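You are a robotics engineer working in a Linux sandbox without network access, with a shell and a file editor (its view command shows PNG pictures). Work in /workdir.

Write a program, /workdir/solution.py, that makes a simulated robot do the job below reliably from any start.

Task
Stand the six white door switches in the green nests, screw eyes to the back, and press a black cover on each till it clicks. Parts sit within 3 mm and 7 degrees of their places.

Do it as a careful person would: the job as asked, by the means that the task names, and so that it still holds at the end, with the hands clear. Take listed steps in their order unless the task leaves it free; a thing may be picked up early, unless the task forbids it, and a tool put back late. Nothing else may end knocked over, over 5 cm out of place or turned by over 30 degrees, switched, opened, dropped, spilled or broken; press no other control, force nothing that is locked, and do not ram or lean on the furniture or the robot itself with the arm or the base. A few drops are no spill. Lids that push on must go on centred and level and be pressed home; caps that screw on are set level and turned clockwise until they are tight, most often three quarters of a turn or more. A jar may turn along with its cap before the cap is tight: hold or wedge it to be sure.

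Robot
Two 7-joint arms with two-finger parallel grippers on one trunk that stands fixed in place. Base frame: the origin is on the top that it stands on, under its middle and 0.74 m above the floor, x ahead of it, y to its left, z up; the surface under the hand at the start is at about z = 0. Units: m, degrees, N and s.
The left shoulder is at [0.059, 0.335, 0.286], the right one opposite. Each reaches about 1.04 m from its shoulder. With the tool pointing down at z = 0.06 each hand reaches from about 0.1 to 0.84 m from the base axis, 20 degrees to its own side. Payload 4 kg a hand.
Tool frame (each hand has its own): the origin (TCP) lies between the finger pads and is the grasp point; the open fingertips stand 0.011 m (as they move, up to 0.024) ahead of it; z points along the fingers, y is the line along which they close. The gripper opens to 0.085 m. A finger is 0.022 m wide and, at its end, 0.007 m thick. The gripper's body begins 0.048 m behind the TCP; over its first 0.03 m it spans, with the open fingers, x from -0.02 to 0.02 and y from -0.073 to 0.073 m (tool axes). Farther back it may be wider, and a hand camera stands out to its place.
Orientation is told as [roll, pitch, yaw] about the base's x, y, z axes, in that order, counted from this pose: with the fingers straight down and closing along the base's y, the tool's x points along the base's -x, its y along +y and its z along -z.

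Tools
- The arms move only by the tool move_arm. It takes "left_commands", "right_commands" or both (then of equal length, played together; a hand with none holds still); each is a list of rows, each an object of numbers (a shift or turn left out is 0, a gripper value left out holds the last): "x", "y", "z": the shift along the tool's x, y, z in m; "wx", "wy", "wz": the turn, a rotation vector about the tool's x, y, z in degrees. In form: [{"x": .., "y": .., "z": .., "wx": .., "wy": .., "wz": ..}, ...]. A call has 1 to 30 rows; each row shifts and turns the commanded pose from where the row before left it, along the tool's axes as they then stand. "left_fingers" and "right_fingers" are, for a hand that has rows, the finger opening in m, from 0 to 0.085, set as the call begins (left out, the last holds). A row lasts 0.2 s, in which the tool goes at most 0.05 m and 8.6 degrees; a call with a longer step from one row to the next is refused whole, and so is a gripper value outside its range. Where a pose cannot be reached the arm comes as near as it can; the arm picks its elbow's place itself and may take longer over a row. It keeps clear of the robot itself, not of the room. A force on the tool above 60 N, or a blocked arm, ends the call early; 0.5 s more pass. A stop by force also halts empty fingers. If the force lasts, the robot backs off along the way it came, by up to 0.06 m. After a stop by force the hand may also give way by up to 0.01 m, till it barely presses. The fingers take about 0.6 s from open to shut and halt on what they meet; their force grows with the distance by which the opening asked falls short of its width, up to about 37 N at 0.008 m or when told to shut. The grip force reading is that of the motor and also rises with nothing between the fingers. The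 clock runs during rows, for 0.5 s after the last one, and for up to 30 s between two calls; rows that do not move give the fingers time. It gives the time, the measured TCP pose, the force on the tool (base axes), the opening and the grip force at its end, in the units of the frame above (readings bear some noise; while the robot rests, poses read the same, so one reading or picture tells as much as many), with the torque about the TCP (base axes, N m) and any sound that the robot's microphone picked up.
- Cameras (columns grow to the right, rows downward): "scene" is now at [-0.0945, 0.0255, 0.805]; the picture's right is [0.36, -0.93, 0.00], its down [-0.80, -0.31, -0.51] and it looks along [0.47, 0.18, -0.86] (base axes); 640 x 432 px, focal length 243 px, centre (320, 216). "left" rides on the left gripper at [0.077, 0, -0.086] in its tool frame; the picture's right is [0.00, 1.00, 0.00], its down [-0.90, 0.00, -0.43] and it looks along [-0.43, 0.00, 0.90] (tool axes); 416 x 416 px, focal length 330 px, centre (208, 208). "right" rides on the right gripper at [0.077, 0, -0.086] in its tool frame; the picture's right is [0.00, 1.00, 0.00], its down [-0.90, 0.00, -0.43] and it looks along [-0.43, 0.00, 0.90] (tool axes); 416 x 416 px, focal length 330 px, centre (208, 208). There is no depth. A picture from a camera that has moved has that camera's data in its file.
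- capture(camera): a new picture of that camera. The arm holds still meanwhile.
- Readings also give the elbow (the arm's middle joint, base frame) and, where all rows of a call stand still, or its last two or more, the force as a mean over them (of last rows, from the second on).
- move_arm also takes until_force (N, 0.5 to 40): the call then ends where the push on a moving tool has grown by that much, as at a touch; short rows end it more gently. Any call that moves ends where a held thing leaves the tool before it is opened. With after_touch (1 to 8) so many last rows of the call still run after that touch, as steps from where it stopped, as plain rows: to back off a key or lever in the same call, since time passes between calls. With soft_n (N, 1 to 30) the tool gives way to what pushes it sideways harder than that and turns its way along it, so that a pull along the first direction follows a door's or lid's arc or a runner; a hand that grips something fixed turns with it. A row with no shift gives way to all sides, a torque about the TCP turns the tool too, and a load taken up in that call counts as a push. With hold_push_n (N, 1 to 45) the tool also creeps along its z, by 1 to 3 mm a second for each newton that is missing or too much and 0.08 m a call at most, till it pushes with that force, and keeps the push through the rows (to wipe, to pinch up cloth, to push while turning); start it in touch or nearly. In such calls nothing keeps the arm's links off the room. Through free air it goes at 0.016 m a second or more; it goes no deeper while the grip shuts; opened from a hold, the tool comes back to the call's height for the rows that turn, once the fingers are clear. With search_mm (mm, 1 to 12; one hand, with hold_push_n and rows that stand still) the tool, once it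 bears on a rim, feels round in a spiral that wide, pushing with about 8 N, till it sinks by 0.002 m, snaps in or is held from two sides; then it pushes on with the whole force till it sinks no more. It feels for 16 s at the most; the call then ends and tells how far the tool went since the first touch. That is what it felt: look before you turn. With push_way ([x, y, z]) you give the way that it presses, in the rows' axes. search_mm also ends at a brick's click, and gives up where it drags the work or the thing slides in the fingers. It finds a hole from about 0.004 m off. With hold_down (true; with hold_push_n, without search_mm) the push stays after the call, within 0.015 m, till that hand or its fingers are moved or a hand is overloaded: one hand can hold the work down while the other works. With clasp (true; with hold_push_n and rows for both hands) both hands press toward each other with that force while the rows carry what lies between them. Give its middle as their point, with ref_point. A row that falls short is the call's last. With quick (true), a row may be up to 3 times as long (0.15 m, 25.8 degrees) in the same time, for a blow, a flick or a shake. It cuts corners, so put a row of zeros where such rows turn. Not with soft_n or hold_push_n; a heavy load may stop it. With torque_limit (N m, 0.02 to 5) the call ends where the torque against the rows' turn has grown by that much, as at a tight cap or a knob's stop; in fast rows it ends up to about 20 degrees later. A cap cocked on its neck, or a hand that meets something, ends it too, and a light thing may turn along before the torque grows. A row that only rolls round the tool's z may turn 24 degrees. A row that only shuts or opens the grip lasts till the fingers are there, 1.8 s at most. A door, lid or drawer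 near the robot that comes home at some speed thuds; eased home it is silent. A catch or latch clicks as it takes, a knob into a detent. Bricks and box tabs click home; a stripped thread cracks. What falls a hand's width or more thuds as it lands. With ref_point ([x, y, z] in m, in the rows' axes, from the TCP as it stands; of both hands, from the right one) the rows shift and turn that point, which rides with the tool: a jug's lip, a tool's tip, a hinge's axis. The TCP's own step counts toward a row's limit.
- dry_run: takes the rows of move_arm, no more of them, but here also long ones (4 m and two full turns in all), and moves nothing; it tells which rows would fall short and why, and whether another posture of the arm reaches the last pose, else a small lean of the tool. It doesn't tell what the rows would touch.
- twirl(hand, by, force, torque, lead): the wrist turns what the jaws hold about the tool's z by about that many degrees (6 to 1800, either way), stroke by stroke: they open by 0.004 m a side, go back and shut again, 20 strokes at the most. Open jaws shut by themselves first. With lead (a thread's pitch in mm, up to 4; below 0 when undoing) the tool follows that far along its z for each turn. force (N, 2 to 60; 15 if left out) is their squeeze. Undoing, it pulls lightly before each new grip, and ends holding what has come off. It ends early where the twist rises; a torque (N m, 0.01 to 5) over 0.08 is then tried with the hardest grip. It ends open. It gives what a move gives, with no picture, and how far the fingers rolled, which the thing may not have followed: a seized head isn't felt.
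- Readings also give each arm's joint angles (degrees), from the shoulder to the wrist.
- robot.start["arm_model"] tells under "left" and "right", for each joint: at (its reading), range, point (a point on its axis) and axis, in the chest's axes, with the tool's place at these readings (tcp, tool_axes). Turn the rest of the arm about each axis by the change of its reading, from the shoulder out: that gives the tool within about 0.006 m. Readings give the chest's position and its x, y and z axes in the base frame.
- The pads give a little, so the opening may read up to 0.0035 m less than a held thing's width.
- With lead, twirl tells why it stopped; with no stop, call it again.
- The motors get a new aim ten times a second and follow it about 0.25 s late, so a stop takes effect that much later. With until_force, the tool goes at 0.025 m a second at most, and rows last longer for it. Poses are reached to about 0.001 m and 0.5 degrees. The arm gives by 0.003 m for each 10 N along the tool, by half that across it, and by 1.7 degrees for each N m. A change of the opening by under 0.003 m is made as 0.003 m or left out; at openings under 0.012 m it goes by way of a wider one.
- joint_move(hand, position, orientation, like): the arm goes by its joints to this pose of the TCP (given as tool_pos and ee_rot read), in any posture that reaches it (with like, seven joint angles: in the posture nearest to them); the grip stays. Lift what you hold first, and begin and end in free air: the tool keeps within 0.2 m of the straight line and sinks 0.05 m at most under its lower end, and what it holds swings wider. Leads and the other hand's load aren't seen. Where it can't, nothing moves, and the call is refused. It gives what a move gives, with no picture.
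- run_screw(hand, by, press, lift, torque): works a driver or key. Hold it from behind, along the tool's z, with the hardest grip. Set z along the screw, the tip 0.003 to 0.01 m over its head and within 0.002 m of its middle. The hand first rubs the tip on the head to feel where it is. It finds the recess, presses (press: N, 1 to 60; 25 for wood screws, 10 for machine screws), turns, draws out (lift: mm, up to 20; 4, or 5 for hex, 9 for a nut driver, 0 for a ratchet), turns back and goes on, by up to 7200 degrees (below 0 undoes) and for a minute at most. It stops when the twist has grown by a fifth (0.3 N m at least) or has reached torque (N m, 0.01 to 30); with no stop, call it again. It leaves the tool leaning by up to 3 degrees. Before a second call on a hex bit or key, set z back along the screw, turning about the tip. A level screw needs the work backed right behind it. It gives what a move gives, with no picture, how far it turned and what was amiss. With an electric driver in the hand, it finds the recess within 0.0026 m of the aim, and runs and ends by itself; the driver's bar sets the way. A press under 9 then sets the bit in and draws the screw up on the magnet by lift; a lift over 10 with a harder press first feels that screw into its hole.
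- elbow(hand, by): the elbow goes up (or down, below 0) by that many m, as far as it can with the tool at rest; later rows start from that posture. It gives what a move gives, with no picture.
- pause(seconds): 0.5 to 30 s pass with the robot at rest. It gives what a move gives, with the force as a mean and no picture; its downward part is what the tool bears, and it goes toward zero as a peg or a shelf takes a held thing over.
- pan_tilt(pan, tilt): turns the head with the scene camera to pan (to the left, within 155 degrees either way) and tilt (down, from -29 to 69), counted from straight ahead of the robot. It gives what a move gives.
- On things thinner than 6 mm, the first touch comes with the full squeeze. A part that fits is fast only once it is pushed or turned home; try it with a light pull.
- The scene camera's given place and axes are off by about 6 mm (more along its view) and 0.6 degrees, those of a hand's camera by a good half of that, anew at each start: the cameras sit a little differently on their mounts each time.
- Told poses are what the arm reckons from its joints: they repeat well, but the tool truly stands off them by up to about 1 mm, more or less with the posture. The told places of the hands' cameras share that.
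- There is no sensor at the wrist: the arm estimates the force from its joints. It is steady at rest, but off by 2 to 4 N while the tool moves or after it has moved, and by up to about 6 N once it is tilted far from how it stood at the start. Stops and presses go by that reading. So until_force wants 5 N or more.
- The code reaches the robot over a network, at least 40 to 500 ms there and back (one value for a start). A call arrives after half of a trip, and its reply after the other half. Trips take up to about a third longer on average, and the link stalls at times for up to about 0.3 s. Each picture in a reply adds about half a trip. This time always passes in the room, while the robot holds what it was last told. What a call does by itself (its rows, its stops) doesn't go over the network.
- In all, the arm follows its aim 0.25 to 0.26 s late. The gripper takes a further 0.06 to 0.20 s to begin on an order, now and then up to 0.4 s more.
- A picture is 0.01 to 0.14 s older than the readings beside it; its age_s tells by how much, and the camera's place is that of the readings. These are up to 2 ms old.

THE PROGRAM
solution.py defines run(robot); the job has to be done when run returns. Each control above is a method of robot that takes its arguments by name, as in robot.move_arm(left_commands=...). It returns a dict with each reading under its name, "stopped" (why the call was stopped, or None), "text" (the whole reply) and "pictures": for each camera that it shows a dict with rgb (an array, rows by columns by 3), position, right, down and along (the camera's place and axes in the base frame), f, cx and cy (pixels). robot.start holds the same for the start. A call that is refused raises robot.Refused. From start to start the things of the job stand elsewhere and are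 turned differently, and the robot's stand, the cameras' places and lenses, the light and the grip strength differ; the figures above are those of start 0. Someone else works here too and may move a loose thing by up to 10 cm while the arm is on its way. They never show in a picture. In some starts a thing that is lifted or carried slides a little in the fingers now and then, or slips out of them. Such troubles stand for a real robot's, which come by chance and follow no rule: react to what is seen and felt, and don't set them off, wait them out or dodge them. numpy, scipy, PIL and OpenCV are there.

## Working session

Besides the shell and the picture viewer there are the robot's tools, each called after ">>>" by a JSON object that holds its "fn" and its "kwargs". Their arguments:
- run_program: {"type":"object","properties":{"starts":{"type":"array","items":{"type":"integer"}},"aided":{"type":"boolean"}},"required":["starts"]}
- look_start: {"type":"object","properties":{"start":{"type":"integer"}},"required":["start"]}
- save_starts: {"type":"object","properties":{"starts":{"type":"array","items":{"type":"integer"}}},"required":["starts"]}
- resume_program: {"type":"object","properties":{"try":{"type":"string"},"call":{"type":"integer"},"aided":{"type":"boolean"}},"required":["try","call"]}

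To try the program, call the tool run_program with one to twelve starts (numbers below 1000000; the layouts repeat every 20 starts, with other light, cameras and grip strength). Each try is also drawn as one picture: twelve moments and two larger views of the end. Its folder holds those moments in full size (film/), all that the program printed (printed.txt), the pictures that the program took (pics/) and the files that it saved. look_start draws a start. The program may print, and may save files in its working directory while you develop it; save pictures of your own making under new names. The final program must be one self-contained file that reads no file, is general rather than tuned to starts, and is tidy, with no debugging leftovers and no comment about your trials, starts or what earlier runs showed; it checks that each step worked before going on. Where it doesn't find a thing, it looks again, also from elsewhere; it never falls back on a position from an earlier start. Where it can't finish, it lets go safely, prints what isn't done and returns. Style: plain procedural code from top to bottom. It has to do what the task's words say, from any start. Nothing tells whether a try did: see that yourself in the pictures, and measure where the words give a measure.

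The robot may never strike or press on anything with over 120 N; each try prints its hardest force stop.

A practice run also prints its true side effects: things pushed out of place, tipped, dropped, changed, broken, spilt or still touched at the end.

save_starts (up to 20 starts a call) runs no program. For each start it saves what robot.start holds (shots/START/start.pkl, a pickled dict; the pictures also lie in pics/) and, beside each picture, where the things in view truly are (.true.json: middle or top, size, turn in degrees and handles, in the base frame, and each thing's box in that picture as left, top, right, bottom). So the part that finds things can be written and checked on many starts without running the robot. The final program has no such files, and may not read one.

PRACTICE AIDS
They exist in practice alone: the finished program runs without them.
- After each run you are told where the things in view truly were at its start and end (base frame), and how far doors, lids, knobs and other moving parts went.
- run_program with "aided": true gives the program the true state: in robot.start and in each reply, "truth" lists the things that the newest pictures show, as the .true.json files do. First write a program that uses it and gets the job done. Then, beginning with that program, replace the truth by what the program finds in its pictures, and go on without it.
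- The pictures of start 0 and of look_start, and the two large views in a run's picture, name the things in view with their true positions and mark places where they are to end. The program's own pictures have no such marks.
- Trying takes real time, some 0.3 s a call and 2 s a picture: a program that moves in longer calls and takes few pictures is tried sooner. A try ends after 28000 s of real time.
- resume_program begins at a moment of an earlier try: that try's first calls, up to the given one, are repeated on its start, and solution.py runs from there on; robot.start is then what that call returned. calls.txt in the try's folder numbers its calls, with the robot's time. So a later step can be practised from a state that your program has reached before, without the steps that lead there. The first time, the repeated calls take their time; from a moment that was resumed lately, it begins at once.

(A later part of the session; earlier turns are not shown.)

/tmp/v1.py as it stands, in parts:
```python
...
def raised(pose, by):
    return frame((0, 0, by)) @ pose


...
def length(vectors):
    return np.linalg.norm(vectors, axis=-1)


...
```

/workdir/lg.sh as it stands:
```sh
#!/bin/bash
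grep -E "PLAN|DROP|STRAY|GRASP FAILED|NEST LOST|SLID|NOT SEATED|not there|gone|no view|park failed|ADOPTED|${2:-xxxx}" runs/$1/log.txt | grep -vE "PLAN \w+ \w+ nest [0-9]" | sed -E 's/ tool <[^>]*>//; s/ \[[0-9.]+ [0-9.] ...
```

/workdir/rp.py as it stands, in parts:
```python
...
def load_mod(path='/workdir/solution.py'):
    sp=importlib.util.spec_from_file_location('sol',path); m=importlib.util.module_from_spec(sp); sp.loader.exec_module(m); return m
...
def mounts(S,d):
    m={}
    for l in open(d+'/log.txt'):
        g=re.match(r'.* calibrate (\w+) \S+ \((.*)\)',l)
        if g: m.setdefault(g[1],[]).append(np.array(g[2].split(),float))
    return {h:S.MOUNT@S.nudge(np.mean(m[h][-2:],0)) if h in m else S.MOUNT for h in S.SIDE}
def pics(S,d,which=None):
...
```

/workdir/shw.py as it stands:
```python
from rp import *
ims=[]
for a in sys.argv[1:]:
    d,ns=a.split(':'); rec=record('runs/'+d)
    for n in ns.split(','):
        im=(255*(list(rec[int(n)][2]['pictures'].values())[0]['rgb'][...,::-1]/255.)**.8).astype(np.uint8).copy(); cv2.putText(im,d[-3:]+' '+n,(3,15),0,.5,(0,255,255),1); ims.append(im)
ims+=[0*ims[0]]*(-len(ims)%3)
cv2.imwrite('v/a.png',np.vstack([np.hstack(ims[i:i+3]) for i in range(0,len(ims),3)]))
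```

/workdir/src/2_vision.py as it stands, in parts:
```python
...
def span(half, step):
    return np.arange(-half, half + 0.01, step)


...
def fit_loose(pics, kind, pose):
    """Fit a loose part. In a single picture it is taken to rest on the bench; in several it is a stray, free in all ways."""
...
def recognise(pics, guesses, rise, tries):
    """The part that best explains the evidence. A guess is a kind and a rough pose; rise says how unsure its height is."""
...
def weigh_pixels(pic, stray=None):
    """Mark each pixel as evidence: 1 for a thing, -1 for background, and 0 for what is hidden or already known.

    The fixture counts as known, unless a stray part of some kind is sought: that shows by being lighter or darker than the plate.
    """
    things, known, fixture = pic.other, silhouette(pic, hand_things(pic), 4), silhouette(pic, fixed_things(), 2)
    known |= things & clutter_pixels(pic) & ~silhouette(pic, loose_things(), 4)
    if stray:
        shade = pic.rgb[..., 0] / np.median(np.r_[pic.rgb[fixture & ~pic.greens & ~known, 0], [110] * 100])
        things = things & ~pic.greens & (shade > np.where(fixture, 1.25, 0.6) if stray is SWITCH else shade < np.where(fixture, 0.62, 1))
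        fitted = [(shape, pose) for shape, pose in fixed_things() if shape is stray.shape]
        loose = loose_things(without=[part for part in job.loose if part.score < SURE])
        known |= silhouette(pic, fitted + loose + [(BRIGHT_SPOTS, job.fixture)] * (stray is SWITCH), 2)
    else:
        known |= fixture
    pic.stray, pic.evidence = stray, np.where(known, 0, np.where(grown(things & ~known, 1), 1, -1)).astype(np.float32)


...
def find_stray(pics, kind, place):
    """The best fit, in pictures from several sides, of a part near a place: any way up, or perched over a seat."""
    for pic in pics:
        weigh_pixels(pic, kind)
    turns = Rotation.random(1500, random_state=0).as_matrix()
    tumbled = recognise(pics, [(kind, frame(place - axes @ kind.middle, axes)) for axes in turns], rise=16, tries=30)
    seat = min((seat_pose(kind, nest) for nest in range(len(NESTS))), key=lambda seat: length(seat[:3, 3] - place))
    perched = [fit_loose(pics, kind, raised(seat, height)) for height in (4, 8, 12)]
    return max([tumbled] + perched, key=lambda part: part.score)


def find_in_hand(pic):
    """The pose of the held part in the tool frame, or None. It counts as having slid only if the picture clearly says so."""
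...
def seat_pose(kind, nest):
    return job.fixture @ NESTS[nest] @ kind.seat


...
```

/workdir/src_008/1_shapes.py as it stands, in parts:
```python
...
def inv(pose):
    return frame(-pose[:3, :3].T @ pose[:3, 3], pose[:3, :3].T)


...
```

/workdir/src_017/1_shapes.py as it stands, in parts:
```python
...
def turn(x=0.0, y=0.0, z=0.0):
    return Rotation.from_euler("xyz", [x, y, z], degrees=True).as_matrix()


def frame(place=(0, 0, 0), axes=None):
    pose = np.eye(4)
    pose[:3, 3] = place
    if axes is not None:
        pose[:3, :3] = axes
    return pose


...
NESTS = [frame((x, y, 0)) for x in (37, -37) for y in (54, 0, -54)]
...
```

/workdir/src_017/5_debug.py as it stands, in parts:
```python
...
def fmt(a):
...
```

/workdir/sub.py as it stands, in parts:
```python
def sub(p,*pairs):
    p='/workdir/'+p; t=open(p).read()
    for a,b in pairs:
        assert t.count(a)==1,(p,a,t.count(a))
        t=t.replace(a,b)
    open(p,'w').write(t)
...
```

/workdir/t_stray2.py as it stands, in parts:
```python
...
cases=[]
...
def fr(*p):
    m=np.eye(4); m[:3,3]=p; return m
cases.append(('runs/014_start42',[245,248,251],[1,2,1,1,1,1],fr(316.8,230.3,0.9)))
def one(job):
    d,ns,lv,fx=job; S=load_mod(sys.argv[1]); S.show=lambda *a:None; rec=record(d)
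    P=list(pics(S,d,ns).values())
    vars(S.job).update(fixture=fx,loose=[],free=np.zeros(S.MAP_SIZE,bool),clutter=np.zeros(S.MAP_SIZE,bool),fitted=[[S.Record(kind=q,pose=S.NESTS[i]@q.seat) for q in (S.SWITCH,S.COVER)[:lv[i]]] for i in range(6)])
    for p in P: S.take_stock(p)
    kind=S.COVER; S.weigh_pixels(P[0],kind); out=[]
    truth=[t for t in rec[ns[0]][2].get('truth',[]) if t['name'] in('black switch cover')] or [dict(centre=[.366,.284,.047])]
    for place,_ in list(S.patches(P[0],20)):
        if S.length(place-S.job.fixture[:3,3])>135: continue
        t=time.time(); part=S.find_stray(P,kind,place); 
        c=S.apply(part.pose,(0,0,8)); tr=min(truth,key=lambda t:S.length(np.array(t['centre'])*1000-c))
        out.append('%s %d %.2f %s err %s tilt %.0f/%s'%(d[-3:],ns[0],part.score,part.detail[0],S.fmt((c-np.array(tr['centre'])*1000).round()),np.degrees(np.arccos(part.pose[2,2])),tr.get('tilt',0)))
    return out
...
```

>>> {"fn": "run_program", "kwargs": {"starts": [161,164,167,172], "aided": true}}

```text
start 161: the program ran to its end; ended at 663 s after 466 calls; force stops 0; side effects: none; picture: runs/018_start161/film.png
truly, at the start (base frame, m): white door switch middle [0.242, -0.011, 0.008], turned 13.0 degrees; white door switch middle [0.242, -0.076, 0.008], turned 1.0 degrees; white door switch middle [0.322, -0.013, 0.008], turned -20.0 degrees; white door switch middle [0.322, -0.076, 0.008], turned -4.0 degrees; white door switch middle [0.402, -0.013, 0.008], turned -20.0 degrees; white door switch middle [0.402, -0.076, 0.008], turned 7.0 degrees; black switch cover middle [0.275, 0.261, 0.008], turned -97.0 degrees; black switch cover middle [0.32, 0.405, 0.008], turned 114.0 degrees; black switch cover middle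 [0.206, 0.057, 0.008], turned 179.0 degrees; black switch cover middle [0.346, 0.25, 0.008], turned 107.0 degrees; black switch cover middle [0.458, 0.373, 0.008], turned -164.0 degrees; black switch cover middle [0.177, 0.183, 0.008], turned -77.0 degrees; fifth cover tip middle [0.472, 0.377, 0.018], slid to 0.0 (shut 0.0, open 0.004); fifth switch plunger middle [0.405, -0.014, 0.031], slid to 0.0 (shut 0.0, open 0.008); third switch plunger middle [0.325, -0.014, 0.031], slid to 0.0 (shut 0.0, open 0.008); sixth switch plunger middle [0.406, -0.075, 0.031], slid to 0.0 (shut 0.0, open 0.008)
truly, at the end (base frame, m): white door switch middle [0.289, 0.077, 0.024], turned 0.0 degrees; white door switch middle [0.289, 0.131, 0.024], turned 0.0 degrees; white door switch middle [0.363, 0.185, 0.024], turned 0.0 degrees; white door switch middle [0.288, 0.185, 0.024], turned 0.0 degrees; white door switch middle [0.363, 0.075, 0.024], turned -2.0 degrees; black switch cover middle [0.363, 0.075, 0.041], turned -2.0 degrees; black switch cover middle [0.362, 0.13, 0.041], turned 0.0 degrees; black switch cover middle [0.289, 0.131, 0.041], turned 0.0 degrees; black switch cover middle [0.288, 0.185, 0.041], turned 0.0 degrees; black switch cover middle [0.363, 0.185, 0.041], turned 0.0 degrees; black switch cover middle [0.289, 0.077, 0.041], turned 0.0 degrees; leaflet middle [0.537, -0.38, 0.133], turned -90.0 degrees; leaflet middle [0.466, 0.76, 0.133], turned -90.0 degrees; yellow slider middle [0.388, -0.24, 0.008], turned -100.0 degrees; white terminal base middle [0.333, -0.265, 0.014], turned -82.0 degrees; black plunger middle [0.263, -0.283, 0.035], turned -90.0 degrees
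truly, parts that move: fifth cover tip slides from 0 (shut) to 4 (open) mm: 0 at the start, 0 to 0 on the way, 0 at the end; fifth switch plunger slides from 0 (shut) to 8 (open) mm: 0 at the start, 0 to 0 on the way, 0 at the end; third switch plunger slides from 0 (shut) to 8 (open) mm: 0 at the start, 0 to 0 on the way, 0 at the end; sixth switch plunger slides from 0 (shut) to 8 (open) mm: 0 at the start, 0 to 1.2 on the way, 0 at the end; second cover tip slides from 0 (shut) to 4 (open) mm: 0 at the start, 0 to 0 on the way, 0 at the end; sixth cover tip slides from 0 (shut) to 4 (open) mm: 0 at the start, 0 to 0.1 on the way, 0 at the end; third cover tip slides from 0 (shut) to 4 (open) mm: 0 at the start, 0 to 0 on the way, 0 at the end; second switch plunger slides from 0 (shut) to 8 (open) mm: 0 at the start, 0 to 0 on the way, 0 at the end
Every nest has its switch.
Every nest has its cover.

start 164: the program ran to its end; ended at 1295 s after 722 calls; force stops 0; side effects: none; picture: runs/018_start164/film.png
truly, at the start (base frame, m): white door switch middle [0.242, 0.089, 0.008], turned 13.0 degrees; white door switch middle [0.242, 0.024, 0.008], turned 1.0 degrees; white door switch middle [0.322, 0.087, 0.008], turned -20.0 degrees; white door switch middle [0.322, 0.024, 0.008], turned -4.0 degrees; white door switch middle [0.402, 0.087, 0.008], turned -20.0 degrees; white door switch middle [0.402, 0.024, 0.008], turned 7.0 degrees; black switch cover middle [0.191, 0.154, 0.008], turned 144.0 degrees; black switch cover middle [0.214, 0.238, 0.008], turned -45.0 degrees; black switch cover middle [0.266, 0.458, 0.008], turned 35.0 degrees; black switch cover middle [0.336, 0.354, 0.008], turned -23.0 degrees; black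 switch cover middle [0.141, 0.221, 0.008], turned -118.0 degrees; sixth switch plunger middle [0.406, 0.025, 0.031], slid to 0.0 (shut 0.0, open 0.008); fourth switch plunger middle [0.326, 0.024, 0.031], slid to 0.0 (shut 0.0, open 0.008); fifth switch plunger middle [0.405, 0.086, 0.031], slid to 0.0 (shut 0.0, open 0.008); third switch plunger middle [0.325, 0.086, 0.031], slid to 0.0 (shut 0.0, open 0.008); steel spring middle [0.333, -0.105, 0.007], turned -90.0 degrees
truly, at the end (base frame, m): white door switch middle [0.288, 0.283, 0.024], turned -2.0 degrees; black switch cover middle [0.295, 0.284, 0.046], turned -2.0 degrees; black switch cover middle [0.363, 0.229, 0.041], turned -2.0 degrees; black switch cover middle [0.363, 0.284, 0.041], turned 0.0 degrees; black switch cover middle [0.288, 0.176, 0.041], turned 0.0 degrees; black switch cover middle [0.362, 0.176, 0.041], turned 0.0 degrees; black switch cover middle [0.288, 0.231, 0.041], turned 0.0 degrees; leaflet middle [0.537, -0.28, 0.133], turned -90.0 degrees; white terminal base middle [0.333, -0.165, 0.014], turned -82.0 degrees; black plunger middle [0.263, -0.183, 0.035], turned -90.0 degrees; yellow slider middle [0.388, -0.14, 0.008], turned -100.0 degrees; leaflet middle [0.466, 0.86, 0.133], turned -90.0 degrees; first cover tip middle [0.285, 0.285, 0.06], slid to 0.0 (shut 0.0, open 0.004); third cover tip middle [0.35, 0.284, 0.051], slid to 0.0 (shut 0.0, open 0.004); brass contact middle [0.263, -0.141, 0.02], turned -90.0 degrees; steel spring middle [0.333, -0.105, 0.007], turned -90.0 degrees
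truly, parts that move: sixth switch plunger slides from 0 (shut) to 8 (open) mm: 0 at the start, 0 to 0 on the way, 0 at the end; fourth switch plunger slides from 0 (shut) to 8 (open) mm: 0 at the start, 0 to 7.6 on the way, 0 at the end; fifth switch plunger slides from 0 (shut) to 8 (open) mm: 0 at the start, 0 to 7.6 on the way, 0 at the end; third switch plunger slides from 0 (shut) to 8 (open) mm: 0 at the start, 0 to 0 on the way, 0 at the end; sixth cover tip slides from 0 (shut) to 4 (open) mm: 0 at the start, 0 to 0 on the way, 0 at the end; third cover tip slides from 0 (shut) to 4 (open) mm: 0 at the start, 0 to 0 on the way, 0 at the end; fourth cover tip slides from 0 (shut) to 4 (open) mm: 0 at the start, 0 to 0.2 on the way, 0 at the end; first cover tip slides from 0 (shut) to 4 (open) mm: 0 at the start, 0 to 4 on the way, 0 at the end
Every nest has its switch.
Not done: 1 of the six nests lack their cover.

start 167: the program ran to its end; ended at 801 s after 444 calls; force stops 0; side effects: none; picture: runs/018_start167/film.png
truly, at the start (base frame, m): white door switch middle [0.192, -0.061, 0.008], turned 13.0 degrees; white door switch middle [0.192, -0.126, 0.008], turned 1.0 degrees; white door switch middle [0.272, -0.063, 0.008], turned -20.0 degrees; white door switch middle [0.272, -0.126, 0.008], turned -4.0 degrees; white door switch middle [0.352, -0.063, 0.008], turned -20.0 degrees; white door switch middle [0.352, -0.126, 0.008], turned 7.0 degrees; black switch cover middle [0.28, 0.205, 0.008], turned 105.0 degrees; black switch cover middle [0.173, 0.174, 0.008], turned -109.0 degrees; black switch cover middle [-0.001, 0.218, 0.008], turned 144.0 degrees; black switch cover middle [0.13, 0.091, 0.008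], turned -106.0 degrees; black switch cover middle [0.293, 0.326, 0.008], turned 122.0 degrees; black switch cover middle [0.109, 0.188, 0.008], turned 177.0 degrees; sixth switch plunger middle [0.356, -0.125, 0.031], slid to 0.0 (shut 0.0, open 0.008); leaflet middle [0.541, 0.142, 0.133], turned -78.0 degrees; fifth switch plunger middle [0.355, -0.064, 0.031], slid to 0.0 (shut 0.0, open 0.008); first cover tip middle [0.284, 0.191, 0.018], slid to 0.0 (shut 0.0, open 0.004)
truly, at the end (base frame, m): white door switch middle [0.238, 0.08, 0.024], turned 0.0 degrees; white door switch middle [0.312, 0.026, 0.024], turned 0.0 degrees; white door switch middle [0.238, 0.026, 0.024], turned 0.0 degrees; white door switch middle [0.313, 0.135, 0.024], turned 0.0 degrees; white door switch middle [0.313, 0.08, 0.024], turned 0.0 degrees; black switch cover middle [0.312, 0.026, 0.041], turned 0.0 degrees; black switch cover middle [0.238, 0.026, 0.041], turned 0.0 degrees; black switch cover middle [0.313, 0.08, 0.041], turned 0.0 degrees; black switch cover middle [0.239, 0.135, 0.041], turned 1.0 degrees; black switch cover middle [0.313, 0.135, 0.041], turned 0.0 degrees; black switch cover middle [0.238, 0.08, 0.041], turned 0.0 degrees; leaflet middle [0.487, -0.43, 0.133], turned -90.0 degrees; leaflet middle [0.416, 0.71, 0.133], turned -90.0 degrees; yellow slider middle [0.338, -0.29, 0.008], turned -100.0 degrees; white terminal base middle [0.283, -0.315, 0.014], turned -82.0 degrees; steel spring middle [0.283, -0.255, 0.007], turned -90.0 degrees
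truly, parts that move: sixth switch plunger slides from 0 (shut) to 8 (open) mm: 0 at the start, 0 to 0 on the way, 0 at the end; fifth switch plunger slides from 0 (shut) to 8 (open) mm: 0 at the start, 0 to 6.3 on the way, 0 at the end; first cover tip slides from 0 (shut) to 4 (open) mm: 0 at the start, 0 to 0 on the way, 0 at the end; fifth cover tip slides from 0 (shut) to 4 (open) mm: 0 at the start, 0 to 0 on the way, 0 at the end; second cover tip slides from 0 (shut) to 4 (open) mm: 0 at the start, 0 to 0 on the way, 0 at the end; fourth cover tip slides from 0 (shut) to 4 (open) mm: 0 at the start, 0 to 0 on the way, 0 at the end; sixth cover tip slides from 0 (shut) to 4 (open) mm: 0 at the start, 0 to 0 on the way, 0 at the end; third switch plunger slides from 0 (shut) to 8 (open) mm: 0 at the start, 0 to 0 on the way, 0 at the end
Every nest has its switch.
Every nest has its cover.

start 172: the program ran to its end; ended at 675 s after 456 calls; force stops 0; side effects: none; picture: runs/018_start172/film.png
truly, at the start (base frame, m): white door switch middle [0.192, -0.061, 0.008], turned 13.0 degrees; white door switch middle [0.192, -0.126, 0.008], turned 1.0 degrees; white door switch middle [0.272, -0.063, 0.008], turned -20.0 degrees; white door switch middle [0.272, -0.126, 0.008], turned -4.0 degrees; white door switch middle [0.352, -0.063, 0.008], turned -20.0 degrees; white door switch middle [0.352, -0.126, 0.008], turned 7.0 degrees; black switch cover middle [0.086, 0.202, 0.008], turned 8.0 degrees; black switch cover middle [0.345, 0.342, 0.008], turned 38.0 degrees; black switch cover middle [0.205, 0.303, 0.008], turned 0.0 degrees; black switch cover middle [0.475, 0.308, 0.008], turned -56.0 degrees; black switch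 cover middle [0.127, 0.124, 0.008], turned 61.0 degrees; black switch cover middle [0.308, 0.195, 0.008], turned 105.0 degrees; leaflet middle [0.508, 0.044, 0.133], turned -87.0 degrees; fifth switch plunger middle [0.355, -0.064, 0.031], slid to 0.0 (shut 0.0, open 0.008); sixth switch plunger middle [0.356, -0.125, 0.031], slid to 0.0 (shut 0.0, open 0.008); third switch plunger middle [0.275, -0.064, 0.031], slid to 0.0 (shut 0.0, open 0.008)
truly, at the end (base frame, m): white door switch middle [0.238, 0.079, 0.024], turned 0.0 degrees; white door switch middle [0.313, 0.135, 0.024], turned 0.0 degrees; white door switch middle [0.238, 0.026, 0.024], turned 0.0 degrees; white door switch middle [0.313, 0.08, 0.024], turned 0.0 degrees; white door switch middle [0.313, 0.027, 0.024], turned 2.0 degrees; black switch cover middle [0.238, 0.026, 0.041], turned 0.0 degrees; black switch cover middle [0.313, 0.027, 0.041], turned 2.0 degrees; black switch cover middle [0.313, 0.08, 0.041], turned 0.0 degrees; black switch cover middle [0.313, 0.135, 0.041], turned 0.0 degrees; black switch cover middle [0.238, 0.079, 0.041], turned 0.0 degrees; black switch cover middle [0.238, 0.134, 0.041], turned 0.0 degrees; leaflet middle [0.487, -0.43, 0.133], turned -90.0 degrees; leaflet middle [0.417, 0.71, 0.133], turned -90.0 degrees; yellow slider middle [0.338, -0.29, 0.008], turned -100.0 degrees; white terminal base middle [0.283, -0.315, 0.014], turned -82.0 degrees; steel spring middle [0.283, -0.255, 0.007], turned -90.0 degrees
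truly, parts that move: fifth switch plunger slides from 0 (shut) to 8 (open) mm: 0 at the start, 0 to 0 on the way, 0 at the end; sixth switch plunger slides from 0 (shut) to 8 (open) mm: 0 at the start, 0 to 0.5 on the way, 0 at the end; third switch plunger slides from 0 (shut) to 8 (open) mm: 0 at the start, 0 to 0 on the way, 0 at the end; fourth cover tip slides from 0 (shut) to 4 (open) mm: 0 at the start, 0 to 0 on the way, 0 at the end; second cover tip slides from 0 (shut) to 4 (open) mm: 0 at the start, 0 to 0 on the way, 0 at the end; sixth cover tip slides from 0 (shut) to 4 (open) mm: 0 at the start, 0 to 0 on the way, 0 at the end; fifth cover tip slides from 0 (shut) to 4 (open) mm: 0 at the start, 0 to 0 on the way, 0 at the end; first cover tip slides from 0 (shut) to 4 (open) mm: 0 at the start, 0 to 0.4 on the way, 0 at the end
Every nest has its switch.
Every nest has its cover.
```

```bash
cd /workdir; for s in 161 164 167 172; do echo == $s; ./lg.sh 018_start$s "DELIVERY|LOST|UNFOLD" 150 | grep -v "DELIVERY FAILED" | head -32; done
```

```text
== 161
143 DROP switch perch 4 (2 -0 11 0 0 -0.1)
146 LOST False <276 129 112|179 15 179>
152 ADOPTED 4 1
214 DROP cover perch 2 (2 -1 9 0 -0 0.2)
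217 LOST False <361 75 112|179 0 -179>
268 DROP cover perch 3 (-3 -1 6 0 0 0.2)
271 LOST False <282 182 111|179 0 -179>
298   STRAY (287 178 20) [0.54 [0.68 29.2] <286 180 39|49 10 -5>]
299 PLAN cover right <286 180 39|49 10 -5> to <197 132 2|0 0 90> 50 65 lean 10 49
322   gone cover <195 133 0|0 0 93>
322 not there
331   gone cover <196 163 0|0 0 95>
376 PLAN cover right <365 30 15|180 18 14> to <193 130 17|180 18 180> 22 37 lean 0 0
379 not there
401   STRAY (364 27 20) [0.45 [0.64 0.2] <367 21 14|-121 -1 21>]
402 PLAN cover right <367 21 14|-121 -1 21> to <199 124 14|-100 0 0> 50 65 lean 2 21
422 PLAN cover right <205 144 15|180 18 -10> to <193 190 23|0 58 0> 22 37 lean 50 54
== 164
68 DROP switch perch 1 (1 -1 7 0 0 -0)
71 LOST False <348 228 105|-179 15 -179>
77 ADOPTED 1 1
189 DROP cover perch 1 (-4 -2 7 -0 -0 -0.1)
192 LOST False <356 228 111|180 0 179>
219   STRAY (360 222 20) [0.28 [0.54 25.8] <361 222 41|-155 14 -9>]
223 PLAN cover right <361 222 41|-155 14 -9> to <196 315 23|-0 58 90> 22 37 lean 54 56
303 DROP cover perch 3 (3 0 7 0 0 -0.3)
306 LOST False <288 283 110|179 0 -179>
336   STRAY (282 284 20) [0.19 [0.38 15.9] <289 278 40|-175 54 -40>]
337 PLAN cover left <117 422 0|0 0 103> to <198 230 2|0 0 0> 22 37 lean 30 30
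373   STRAY (295 290 20) [0 [0.45 7.7] <280 287 31|16 70 3>]
437   STRAY (295 287 20) [0.18 [0.39 6.7] <285 283 32|164 70 -12>]
459 PLAN cover right <190 303 15|180 18 80> to <196 226 23|-0 58 90> 22 37 lean 50 54
493   STRAY (293 286 20) [0.17 [0.34 6.4] <274 279 30|-70 75 -65>]
517 NO PLAN []
567   STRAY (279 289 20) [0.18 [0.55 13.1] <287 283 39|171 -53 177>]
567 NO PLAN []
615   STRAY (278 290 20) [0.19 [0.49 14.5] <287 285 40|161 -50 -169>]
618 NO PLAN []
667   STRAY (280 289 20) [0.18 [0.51 13.6] <287 283 39|171 -52 177>]
667 NO PLAN []
716   STRAY (279 289 20) [0.18 [0.48 14.3] <287 284 40|163 -52 -169>]
== 167
60 DROP switch perch 1 (3 2 15 0 0 0)
63 LOST False <302 82 115|-180 14 -179>
69 ADOPTED 1 1
204 DROP cover perch 1 (5 1 14 0 -0 -0)
208 LOST False <315 80 118|-180 0 -179>
235   STRAY (329 82 20) [0.49 [0.64 28.1] <329 80 33|-14 10 -6>]
293 DROP cover perch 3 (-1 -0 8 -0 -0 0.1)
296 LOST False <234 132 112|-179 0 -179>
323   STRAY (226 133 20) [0.38 [0.55 31.3] <238 133 33|-1 -3 1>]
324 PLAN cover right <238 133 33|-1 -3 1> to <148 21 2|0 0 45> 22 37 lean 2 4
385 PLAN cover right <172 173 0|0 0 -109> to <147 79 2|0 0 0> 50 65 lean 0 0
408   gone cover <147 79 0|0 0 0>
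408 not there
== 172
91 DROP switch perch 4 (-4 0 15 0 0 -0)
94 LOST False <220 80 115|179 14 -179>
100 ADOPTED 4 1
194 DROP cover perch 1 (3 -2 9 0 -0 0)
197 LOST False <314 77 113|179 -0 -179>
224   STRAY (308 82 20) [0 [0.54 33.7] <314 78 39|1 12 0>]
310 DROP cover perch 4 (-5 -1 17 0 -0 -0.1)
313 LOST False <231 79 121|179 0 179>
340   STRAY (249 51 20) [0.37 [0.65 6.4] <252 56 20|123 2 -5>]
341 PLAN cover right <252 56 20|123 2 -5> to <148 56 14|100 0 0> 50 65 lean 3 23
389 PLAN cover right <154 39 15|180 18 10> to <142 80 17|180 18 180> 22 37 lean 0 0
407 PLAN cover right <142 80 15|-180 18 -179> to <149 -12 23|-0 58 135> 22 37 lean 50 54
```

```bash
cd /workdir; grep -n "capture" runs/018_start164/calls.txt | awk -F'[: ]' '$2>310 && $2<340 {printf $2" "}'; grep -n "capture" runs/018_start172/calls.txt | awk -F'[: ]' '$2>205 && $2<226 {printf $2" "}'; python3 shw.py 018_start164:$(grep capture runs/018_start164/calls.txt | awk '$1>326 && $1<337 {printf "%s%s", s, $1; s=","}' ) 018_start172:$(grep capture runs/018_start172/calls.txt | awk '$1>216 && $1<225 {printf "%s%s", s, $1; s=","}' )
```

```text
312 315 321 324 327 330 333 336 206 209 212 215 218 221 224 
```

View /workdir/v/a.png

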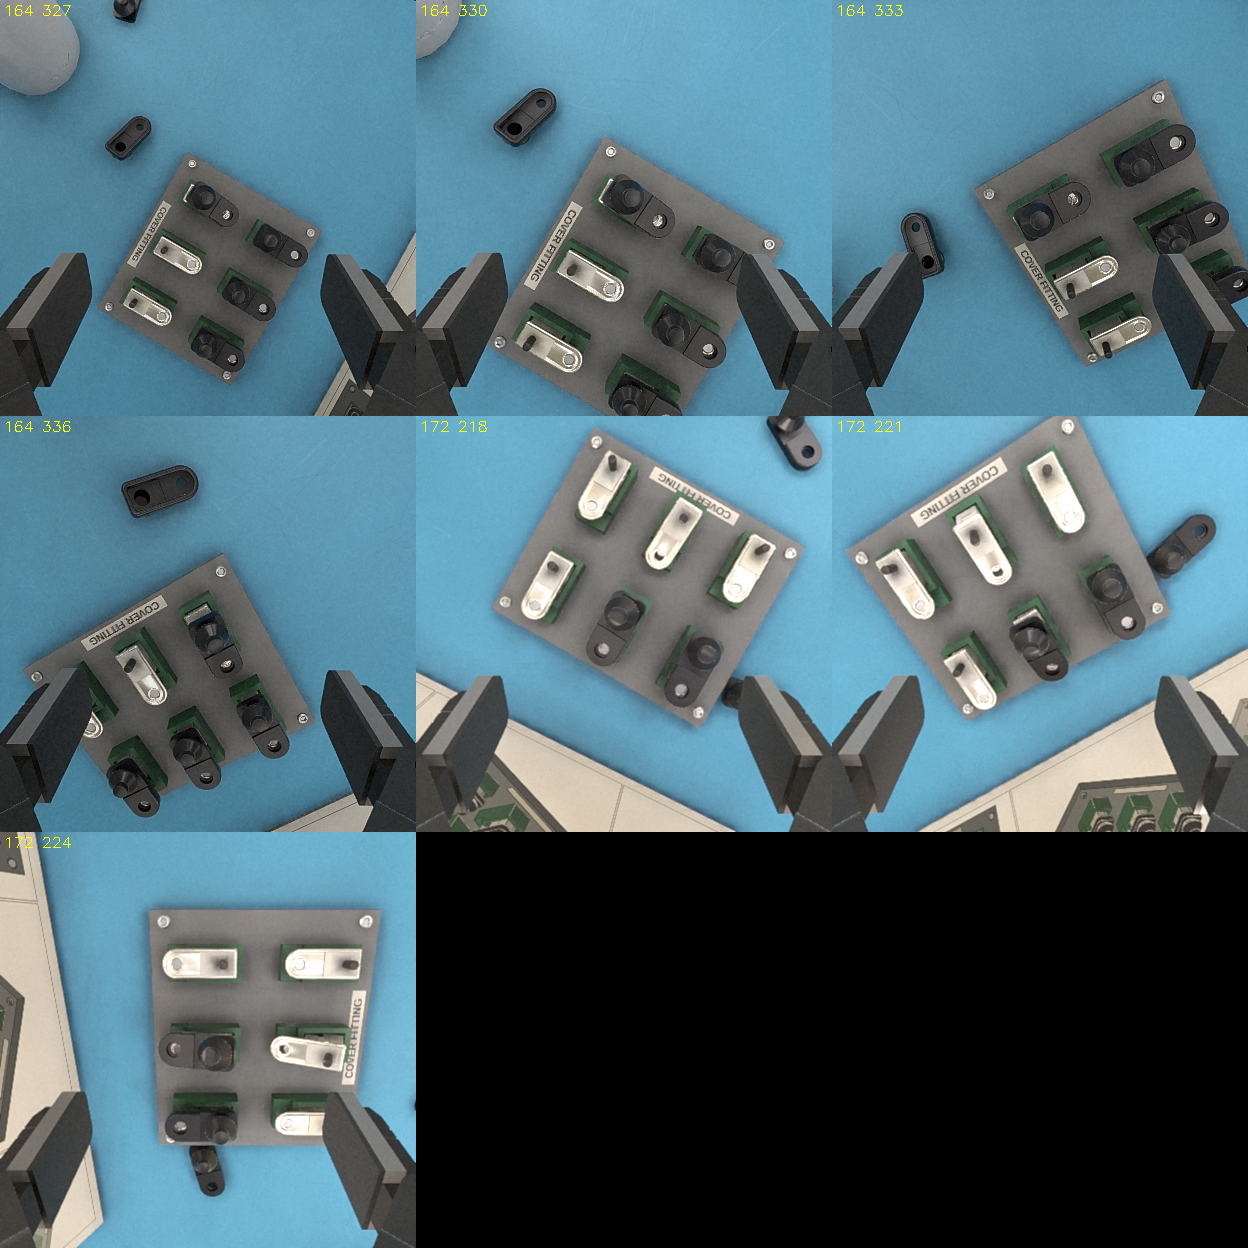

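```bash
cd /workdir; export OMP_NUM_THREADS=1; cat > q.py <<'E'
from rp import *
from multiprocessing import Pool
import time
def one(c):
  d,ns,lv,nest=c
  S=load_mod(); S.show=lambda *a:None
  P=list(pics(S,d,ns).values())
  l=[l for l in open(d+'/log.txt') if l.split()[0]==str(ns[-1]) and 'refit' in l][0]
  v=[float(x) for x in re.findall(r'-?[\d.]+',l.split('<')[1])]
  vars(S.job).update(fixture=S.frame(v[:3],S.turn(*v[3:])),loose=[],free=np.zeros(S.MAP_SIZE,bool),clutter=np.zeros(S.MAP_SIZE,bool),fitted=[[S.Record(kind=q,pose=S.NESTS[i]@q.seat) for q in (S.SWITCH,S.COVER)[:lv[i]]] for i in range(6)])
  for p in P: S.weigh_pixels(p,S.COVER)
  seat=S.seat_pose(S.COVER,nest); out=[d]
  t=time.time()
  part=S.recognise(P,[(S.COVER,seat@S.frame((0,0,6),S.turn(x=r,y=p))) for r,p in S.product(S.span(20,10),S.span(30,10))],6,10)
  out.append('rec %.2f %s %s %.0fs'%(part.score,S.fmt(part.detail),S.fmt(S.inv(seat)@part.pose),time.time()-t))
  for dx,pitch in ((0,0),(5,0),(5,15),(0,15),(-5,0),(-5,-15)):
    part=S.fit_loose(P,S.COVER,seat@S.frame((dx,0,6),S.turn(y=pitch)))
    out.append('%d %d %.2f %s %s'%(dx,pitch,part.score,S.fmt(part.detail),S.fmt(S.inv(seat)@part.pose)))
  return '\n'.join(out)
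C=[('runs/014_start42',[245,248,251],[1,2,1,1,1,1],0),('runs/018_start164',[330,333,336],[2,2,2,1,1,1],3),('runs/018_start172',[218,221,224],[2,1,1,1,1,1],1)]
print('\n'.join(Pool(2).map(one,C,1)))
E
python3 q.py
```

```text
runs/014_start42
rec 0.40 [0.78 [0.67 0.55 0.0] [0.68 0.62 0.0] [0.67 0.91 0.04] 32.0] <1.8 0.1 5.8|0.5 17.9 0.4> 6s
0 0 0.28 [0.62 [0.49 0.54 0.0] [0.59 0.61 0.0] [0.51 0.88 0.02] 33.5] <1.7 -0.2 4.7|-1.3 11.8 0.9>
5 0 0.30 [0.63 [0.53 0.54 0.0] [0.62 0.61 0.0] [0.51 0.89 0.02] 32.8] <1.7 -0.1 4.6|-0.5 13.2 0.9>
5 15 0.40 [0.77 [0.67 0.55 0.0] [0.68 0.62 0.0] [0.67 0.91 0.04] 32.1] <1.9 0.1 5.9|0.4 17.7 0.6>
0 15 0.40 [0.77 [0.67 0.55 0.0] [0.68 0.62 0.0] [0.67 0.91 0.04] 32.1] <1.8 0.1 5.9|0.4 17.8 0.6>
-5 0 0.15 [0.41 [0.38 0.51 0.02] [0.38 0.56 0.06] [0.39 0.79 0.03] 37.6] <-3.9 -0.3 7.1|-3.9 7.2 1.1>
-5 -15 0.14 [0.4 [0.36 0.5 0.03] [0.41 0.56 0.06] [0.4 0.76 0.06] 36.5] <-4.5 -0.5 5.0|-5.6 -2.8 0.7>
runs/018_start164
rec 0.33 [0.73 [0.69 0.57 0.15] [0.63 0.62 0.0] [0.69 0.66 0.07] 31.6] <3.3 0.7 6.3|-7.2 18.8 -5.5> 6s
0 0 0.16 [0.52 [0.51 0.54 0.14] [0.35 0.58 0.01] [0.41 0.6 0.04] 35.3] <2.5 0.4 4.8|-11.8 -1.7 -3.9>
5 0 0.25 [0.62 [0.64 0.56 0.15] [0.56 0.61 0.0] [0.53 0.65 0.08] 31.9] <3.6 0.6 4.7|-7.6 13.9 -5.4>
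5 15 0.32 [0.73 [0.7 0.56 0.15] [0.62 0.62 0.0] [0.69 0.66 0.07] 31.8] <3.2 0.6 6.6|-8.3 18.6 -5.3>
0 15 0.22 [0.58 [0.56 0.55 0.14] [0.47 0.61 0.0] [0.54 0.63 0.07] 33.8] <2.7 0.5 6.9|-10.2 14.0 -4.1>
-5 0 0.13 [0.44 [0.4 0.5 0.17] [0.41 0.53 0.05] [0.39 0.57 0.04] 36.0] <-4.1 1.8 7.5|-0.8 11.6 -4.8>
-5 -15 0.11 [0.4 [0.38 0.53 0.18] [0.35 0.53 0.11] [0.37 0.55 0.05] 27.2] <-2.5 1.1 3.9|-5.8 -21.9 -3.8>
runs/018_start172
rec 0.40 [0.66 [0.66 0.71 0.0] [0.63 0.92 0.09] [0.73 0.67 0.03] 31.1] <1.0 -1.0 5.7|7.8 18.6 0.8> 5s
0 0 0.29 [0.56 [0.54 0.7 0.0] [0.5 0.9 0.08] [0.57 0.66 0.03] 31.9] <0.7 -1.0 4.7|7.1 14.2 0.6>
5 0 0.37 [0.63 [0.66 0.7 0.01] [0.54 0.91 0.09] [0.76 0.67 0.03] 32.0] <1.4 -1.2 5.2|4.2 15.8 1.1>
5 15 0.37 [0.61 [0.64 0.71 0.0] [0.58 0.93 0.08] [0.71 0.67 0.03] 30.6] <1.2 -1.0 5.8|6.9 20.2 0.7>
0 15 0.39 [0.63 [0.67 0.7 0.01] [0.59 0.92 0.09] [0.76 0.67 0.03] 31.8] <1.2 -1.3 5.5|3.6 17.0 0.6>
-5 0 0.15 [0.38 [0.36 0.62 0.08] [0.39 0.81 0.13] [0.44 0.6 0.07] 35.2] <-3.9 -1.4 6.4|0.7 11.1 0.7>
-5 -15 0.12 [0.36 [0.37 0.61 0.1] [0.41 0.78 0.23] [0.33 0.6 0.12] 33.1] <-3.7 -0.5 4.1|12.6 -6.0 -1.6>
```

```bash
cd /workdir; export OMP_NUM_THREADS=1; python3 - <<'E'
from sub import *
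sub('src/2_vision.py',('''    turns = Rotation.random(1500, random_state=0).as_matrix()
    tumbled = recognise(pics, [(kind, frame(place - axes @ kind.middle, axes)) for axes in turns], rise=16, tries=30)
    seat = min((seat_pose(kind, nest) for nest in range(len(NESTS))), key=lambda seat: length(seat[:3, 3] - place))
    perched = [fit_loose(pics, kind, raised(seat, height)) for height in (4, 8, 12)]
    return max([tumbled] + perched, key=lambda part: part.score)
''','''    seat = min((seat_pose(kind, nest) for nest in range(len(NESTS))), key=lambda seat: length(seat[:3, 3] - place))
    perched = [(kind, seat @ frame((0, 0, 6), turn(*tilt))) for tilt in product(span(20, 10), span(30, 10))]
    tumbled = [(kind, frame(place - axes @ kind.middle, axes)) for axes in Rotation.random(1500, 0).as_matrix()]
    fits = recognise(pics, perched, rise=6, tries=10), recognise(pics, tumbled, rise=16, tries=30)
    return max(fits, key=lambda part: part.score)
'''))
sub('t_stray2.py',("def one(job):","""def fxat(d,n):
    from scipy.spatial.transform import Rotation as R
    l=[l for l in open(d+'/log.txt') if l.split()[0]==str(n) and 'refit' in l][0]
    v=[float(x) for x in re.findall(r'-?[\\d.]+',l.split('<')[1])]; m=fr(*v[:3]); m[:3,:3]=R.from_euler('xyz',v[3:],degrees=True).as_matrix(); return m
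for d,ns,lv in [('runs/018_start164',[330,333,336],[2,2,2,1,1,1]),('runs/018_start172',[218,221,224],[2,1,1,1,1,1])]: cases.append((d,ns,lv,fxat(d,ns[-1])))
def one(job):"""))
E
python3 -c "import scipy;print(scipy.__version__)"; python3 build.py; cp solution.py /tmp/base.py; sed 's/np.where(fixture, 0.62, 1)/np.where(fixture, 0.74, 1)/' /tmp/base.py > /tmp/v1.py; python3 t_stray2.py /tmp/base.py; echo; python3 t_stray2.py /tmp/v1.py
```

```text
1.16.1
1523 lines
102 167 0.30 0.55 err (1 -2 0) tilt 132/127
102 190 0.10 0.34 err (1 -7 -14) tilt 151/146
102 213 0.35 0.71 err (-0 0 0) tilt 140/146
109 167 0.37 0.6 err (-1 -2 -5) tilt 151/137
109 190 0.40 0.66 err (-1 -1 -4) tilt 140/137
109 213 0.38 0.64 err (-1 -1 -6) tilt 154/137
109 213 0.42 0.7 err (-1 -0 -1) tilt 3/0
114 220 0.56 0.72 err (-1 -0 -1) tilt 159/161
114 243 0.16 0.57 err (-1 1 3) tilt 119/121
114 267 0.19 0.41 err (1 -1 -0) tilt 53/72
t42 245 0.40 0.78 err (1 0 -0) tilt 18/0
164 330 0.33 0.73 err (1 -0 1) tilt 20/19
172 218 0.40 0.66 err (1 -0 -0) tilt 20/19

102 167 0.14 0.45 err (1 -2 -5) tilt 152/127
102 213 0.29 0.71 err (-0 0 0) tilt 141/146
109 167 0.37 0.63 err (-1 -1 -5) tilt 146/137
109 190 0.07 0.64 err (36 -89 -2) tilt 99/0
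109 190 0.39 0.66 err (-1 -1 -4) tilt 141/137
109 213 0.36 0.64 err (-1 -1 -7) tilt 154/137
109 213 0.25 0.49 err (-1 0 -9) tilt 172/0
114 220 0.56 0.72 err (-1 -0 -1) tilt 159/161
114 220 0.08 0.38 err (5 -7 -41) tilt 81/0
114 243 0.03 0.38 err (2 -8 -38) tilt 87/0
114 243 0.16 0.57 err (-1 1 3) tilt 119/121
114 267 0.15 0.44 err (3 -2 -14) tilt 150/72
t42 245 0.41 0.78 err (1 0 0) tilt 18/0
164 330 0.40 0.73 err (1 -0 2) tilt 19/19
164 330 0.40 0.73 err (1 -0 2) tilt 19/19
172 218 0.44 0.66 err (1 -0 -0) tilt 20/19
```

```bash
cd /workdir; awk 'length($0)>120 && $0 !~ /#D$/ {print FILENAME":"FNR": "$0}' src/[1-4]*.py | cut -c5-
```

```text
1_shapes.py:164:     square_end = np.r_[arc(-20.6, 6.7, 4.2, 90, 180, 5), arc(-20.6, -6.7, 4.2, 180, 270, 5), [[0.4, -10.9], [0.4, 10.9]]]
1_shapes.py:188:     outline = np.r_[[[-10.9, root], [10.9, root]], arc(6, tip - 4.9, 4.9, 0, 90, 4), arc(-6, tip - 4.9, 4.9, 90, 180, 4)]
1_shapes.py:192:                     skip=lambda a, b: min(a[0], b[0]) < (10.8 if a[2] == b[2] == side * outer else 0 if a[2] != b[2] else -99))
1_shapes.py:245:                   turn(y=lean) @ DOWN @ turn(z=flip), width, play) for play, flip, lean in product(PLAYS, (0, 180), leans)]
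1_shapes.py:250:                         + [solid(arc(x, y, 4.2), PLATE_TOP, 14) for x, y in product((-62.4, 70.6), (-80.5, 80.5))], 10.0)
1_shapes.py:262:                 pinches=[((0.5, 0, 25), 1, 17.6), ((-9, 0, 25), 1, 17.6), ((14, 0, 25), 1, 17.6), ((8.7, 0, 25), 0, 43.8),
2_vision.py:24:     return np.array([cv2.GaussianBlur(np.tanh(np.maximum(slope[i] - slope[i - 4], 0) / 0.5), (0, 0), 0.6) for i in range(8)])
2_vision.py:70:         index = index[~hidden(apply(inv(place) @ pose, shape.points[index]), apply(inv(place), pic.camera[:3, 3]), other)]
2_vision.py:88:         grid = ((pixels + aside * normals[:, ::-1] * (1, -1))[:, None] + offsets[:, None] * normals[:, None]).astype(np.float32)
2_vision.py:89:         profile = profile + cv2.remap(pic.rgb, grid[..., 0], grid[..., 1], cv2.INTER_CUBIC, borderMode=cv2.BORDER_REPLICATE) / 3
2_vision.py:110:             views.append((pic, inv(pic.camera) @ pivot, apply(local, shape.points[index]), shape.ways[index] @ local[:3, :3].T))
2_vision.py:223:     heights = cv2.dilate(np.where(large, np.minimum(15 + 2.75 * depth, TALLEST), 30 * taken).astype(np.float32), disc(2))
2_vision.py:224:     bodies = [apply(pose, corners) for shape, pose in fixed_things(without) + loose_things(without) for corners in shape.corners]
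2_vision.py:225:     bodies += [at_height(arc(*shoulder[:2], 50), 400) for shoulder in SHOULDER.values()] + [at_height(arc(0, 0, 40), 800)]
2_vision.py:251:     return [(FIXTURE, job.fixture)] + [(part.kind.shape, job.fixture @ part.pose) for part in except_for(sum(job.fitted, []), without)]
2_vision.py:268:         pose, score = search([pic], pads_shape(pic.opening), np.eye(4), MOUNT, (3, 3, 6, 0.35, 0.35, 0.35), lambda _: [],
2_vision.py:284:             for outline, value in [(at_height(PLATE, 0), -1)] + [(apply(nest, at_height(rect(-19, 31, 13), 0)), 1) for nest in NESTS]:
2_vision.py:285:                 cv2.fillConvexPoly(pattern, np.rint((outline @ turn(z=yaw).T)[:, :2] / CELL + 65).astype(np.int32), value)
2_vision.py:338:     return float((KDTree(project(pic, points)).query(lines)[0] < math.hypot(1.1, 0.5 * pic.focal / points[0, 2])).mean())
2_vision.py:345:     in_view = np.count_nonzero(inside) > 0.6 * max(len(inside), 30) and not (mask[[0, -1]].any() or mask[:, [0, -1]].any())
2_vision.py:354:     """Fit a loose part. In a single picture it is taken to rest on the bench; in several it is a stray, free in all ways."""
2_vision.py:377:     return cv2.matchTemplate(window, mask.astype(np.float32), cv2.TM_CCORR)[offsets[:, 1] + play, offsets[:, 0] + play] * size ** 2
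2_vision.py:381:     """The part that best explains the evidence. A guess is a kind and a rough pose; rise says how unsure its height is."""
2_vision.py:405:     The fixture counts as known, unless a stray part of some kind is sought: that shows by being lighter or darker than the plate.
2_vision.py:411:         things = things & ~pic.greens & (shade > np.where(fixture, 1.25, 0.6) if stray is SWITCH else shade < np.where(fixture, 0.62, 1))
2_vision.py:421:     """Bring the list of loose parts and the map into line with a picture. If strict, only sure parts the usual way up count."""
2_vision.py:450:     """List a part that has been seen. A doubtful fit doesn't replace a better one that says otherwise; a faint one can only confirm."""
2_vision.py:479:     """The pose of the held part in the tool frame, or None. It counts as having slid only if the picture clearly says so."""
2_vision.py:481:     pivot, blockers = pic.tool @ frame((0, 0, fingertip(part.grasp.width) - 4)), [(pads_shape(round(pic.opening, 1)), pic.tool)]
2_vision.py:483:         search([pic], part.kind.shape, pic.tool @ part.pose, pivot, (mm, 0.3, mm, 0.5, degrees, 0.5), lambda _: blockers, grid)
2_vision.py:511:     pose, score = refine([pic], kind.shape, seat, seat @ frame(kind.middle), (1.5, 1.5, 1.5, 3, 3, 3), lambda _: blockers,
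3_moves.py:68:     """The wrist's distance and bearing from the shoulder, the TCP's height, the tool's lean, and its roll from that bearing.
3_moves.py:105:     return [pose_at(share) for share in np.interp(np.linspace(0, effort[-1], math.ceil(effort[-1]) + 1), effort, shares)]
3_moves.py:117:     for level, (out, around), turning in product(levels, ((even, even), (early, late), (late, early)), (even, early, late)):
3_moves.py:121:                 and all(room(heights, points, pose) > 10 for a, b in zip(across, across[1:]) for pose in line(a, b, 15))):
3_moves.py:166:     """Bring back a wrist that has bent over backwards. With the hand almost in line with the forearm, that is a short way."""
3_moves.py:178:             job.reading = job.robot.joint_move(hand=hand, position=job.reading[hand + "_tool_pos"], orientation=job.reading[hand + "_ee_rot"],
3_moves.py:193:     """Take a picture of a place on the bench from about straight above, with an empty hand. Variants look from other sides."""
4_job.py:11:     """Look over the whole bench ahead for the fixture and the parts. Once all are found, whatever else is there is clutter."""
4_job.py:36:     """Look for a part that lies on the fixture or leans on something: the likely patches round a place, each from three sides."""
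4_job.py:64:     """Bring the list of what is in the nests into line with a picture. A cover counts only if it has been heard to click."""
4_job.py:89:     return sorted(SIDE, key=lambda hand: abs(length(middle(part)[:2] - SHOULDER[hand][:2]) - 450) + 150 * (hand in job.parked))
4_job.py:118:     return tool[2, 2] < -0.5 and all(apply(tool, hand_points(round(opening)))[:, 2].min() > 1.2 for opening in (hold.opening, hold.width))
4_job.py:126:     """Grasps of a part as it lies, the most upright first, in which nothing wider than the pinched faces is between the pads."""
4_job.py:143:         return [(hand, hold) for hand, hold in product(SIDE, kind.fitting[:2]) if nests_for(kind, hand, hold, around_nests)]
4_job.py:150:     """Places on open bench, each with a turn, at which a part can be taken in one of the ways; the nearest to the fixture first."""
4_job.py:160:     """Ways to lay a part on open bench: the usual way up if possible, else part of the way there, and a stray even as it is."""
4_job.py:162:     stages = [(usual, kind.releases)] + [(rest, [rest]) for rest in kind.rests[1:]] + [(usual, [part.pose[:3, :3]])] * part.stray
4_job.py:195:     """The first workable plan that hasn't been tried twice: into a nest if possible, else to a better place. Strays come first."""
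4_job.py:228:     part = next((part for part in job.loose if (part.seen is pic or part.stray) and length(middle(part) - middle(planned)) < 16), None)
4_job.py:407:     """Find the fixture, fit the switches and then the covers, and check the result; what is amiss gets a second round."""
4_job.py:438:         print(f"Not done: {missing} of the six nests lack their {kind.name}." if missing else f"Every nest has its {kind.name}.")
```

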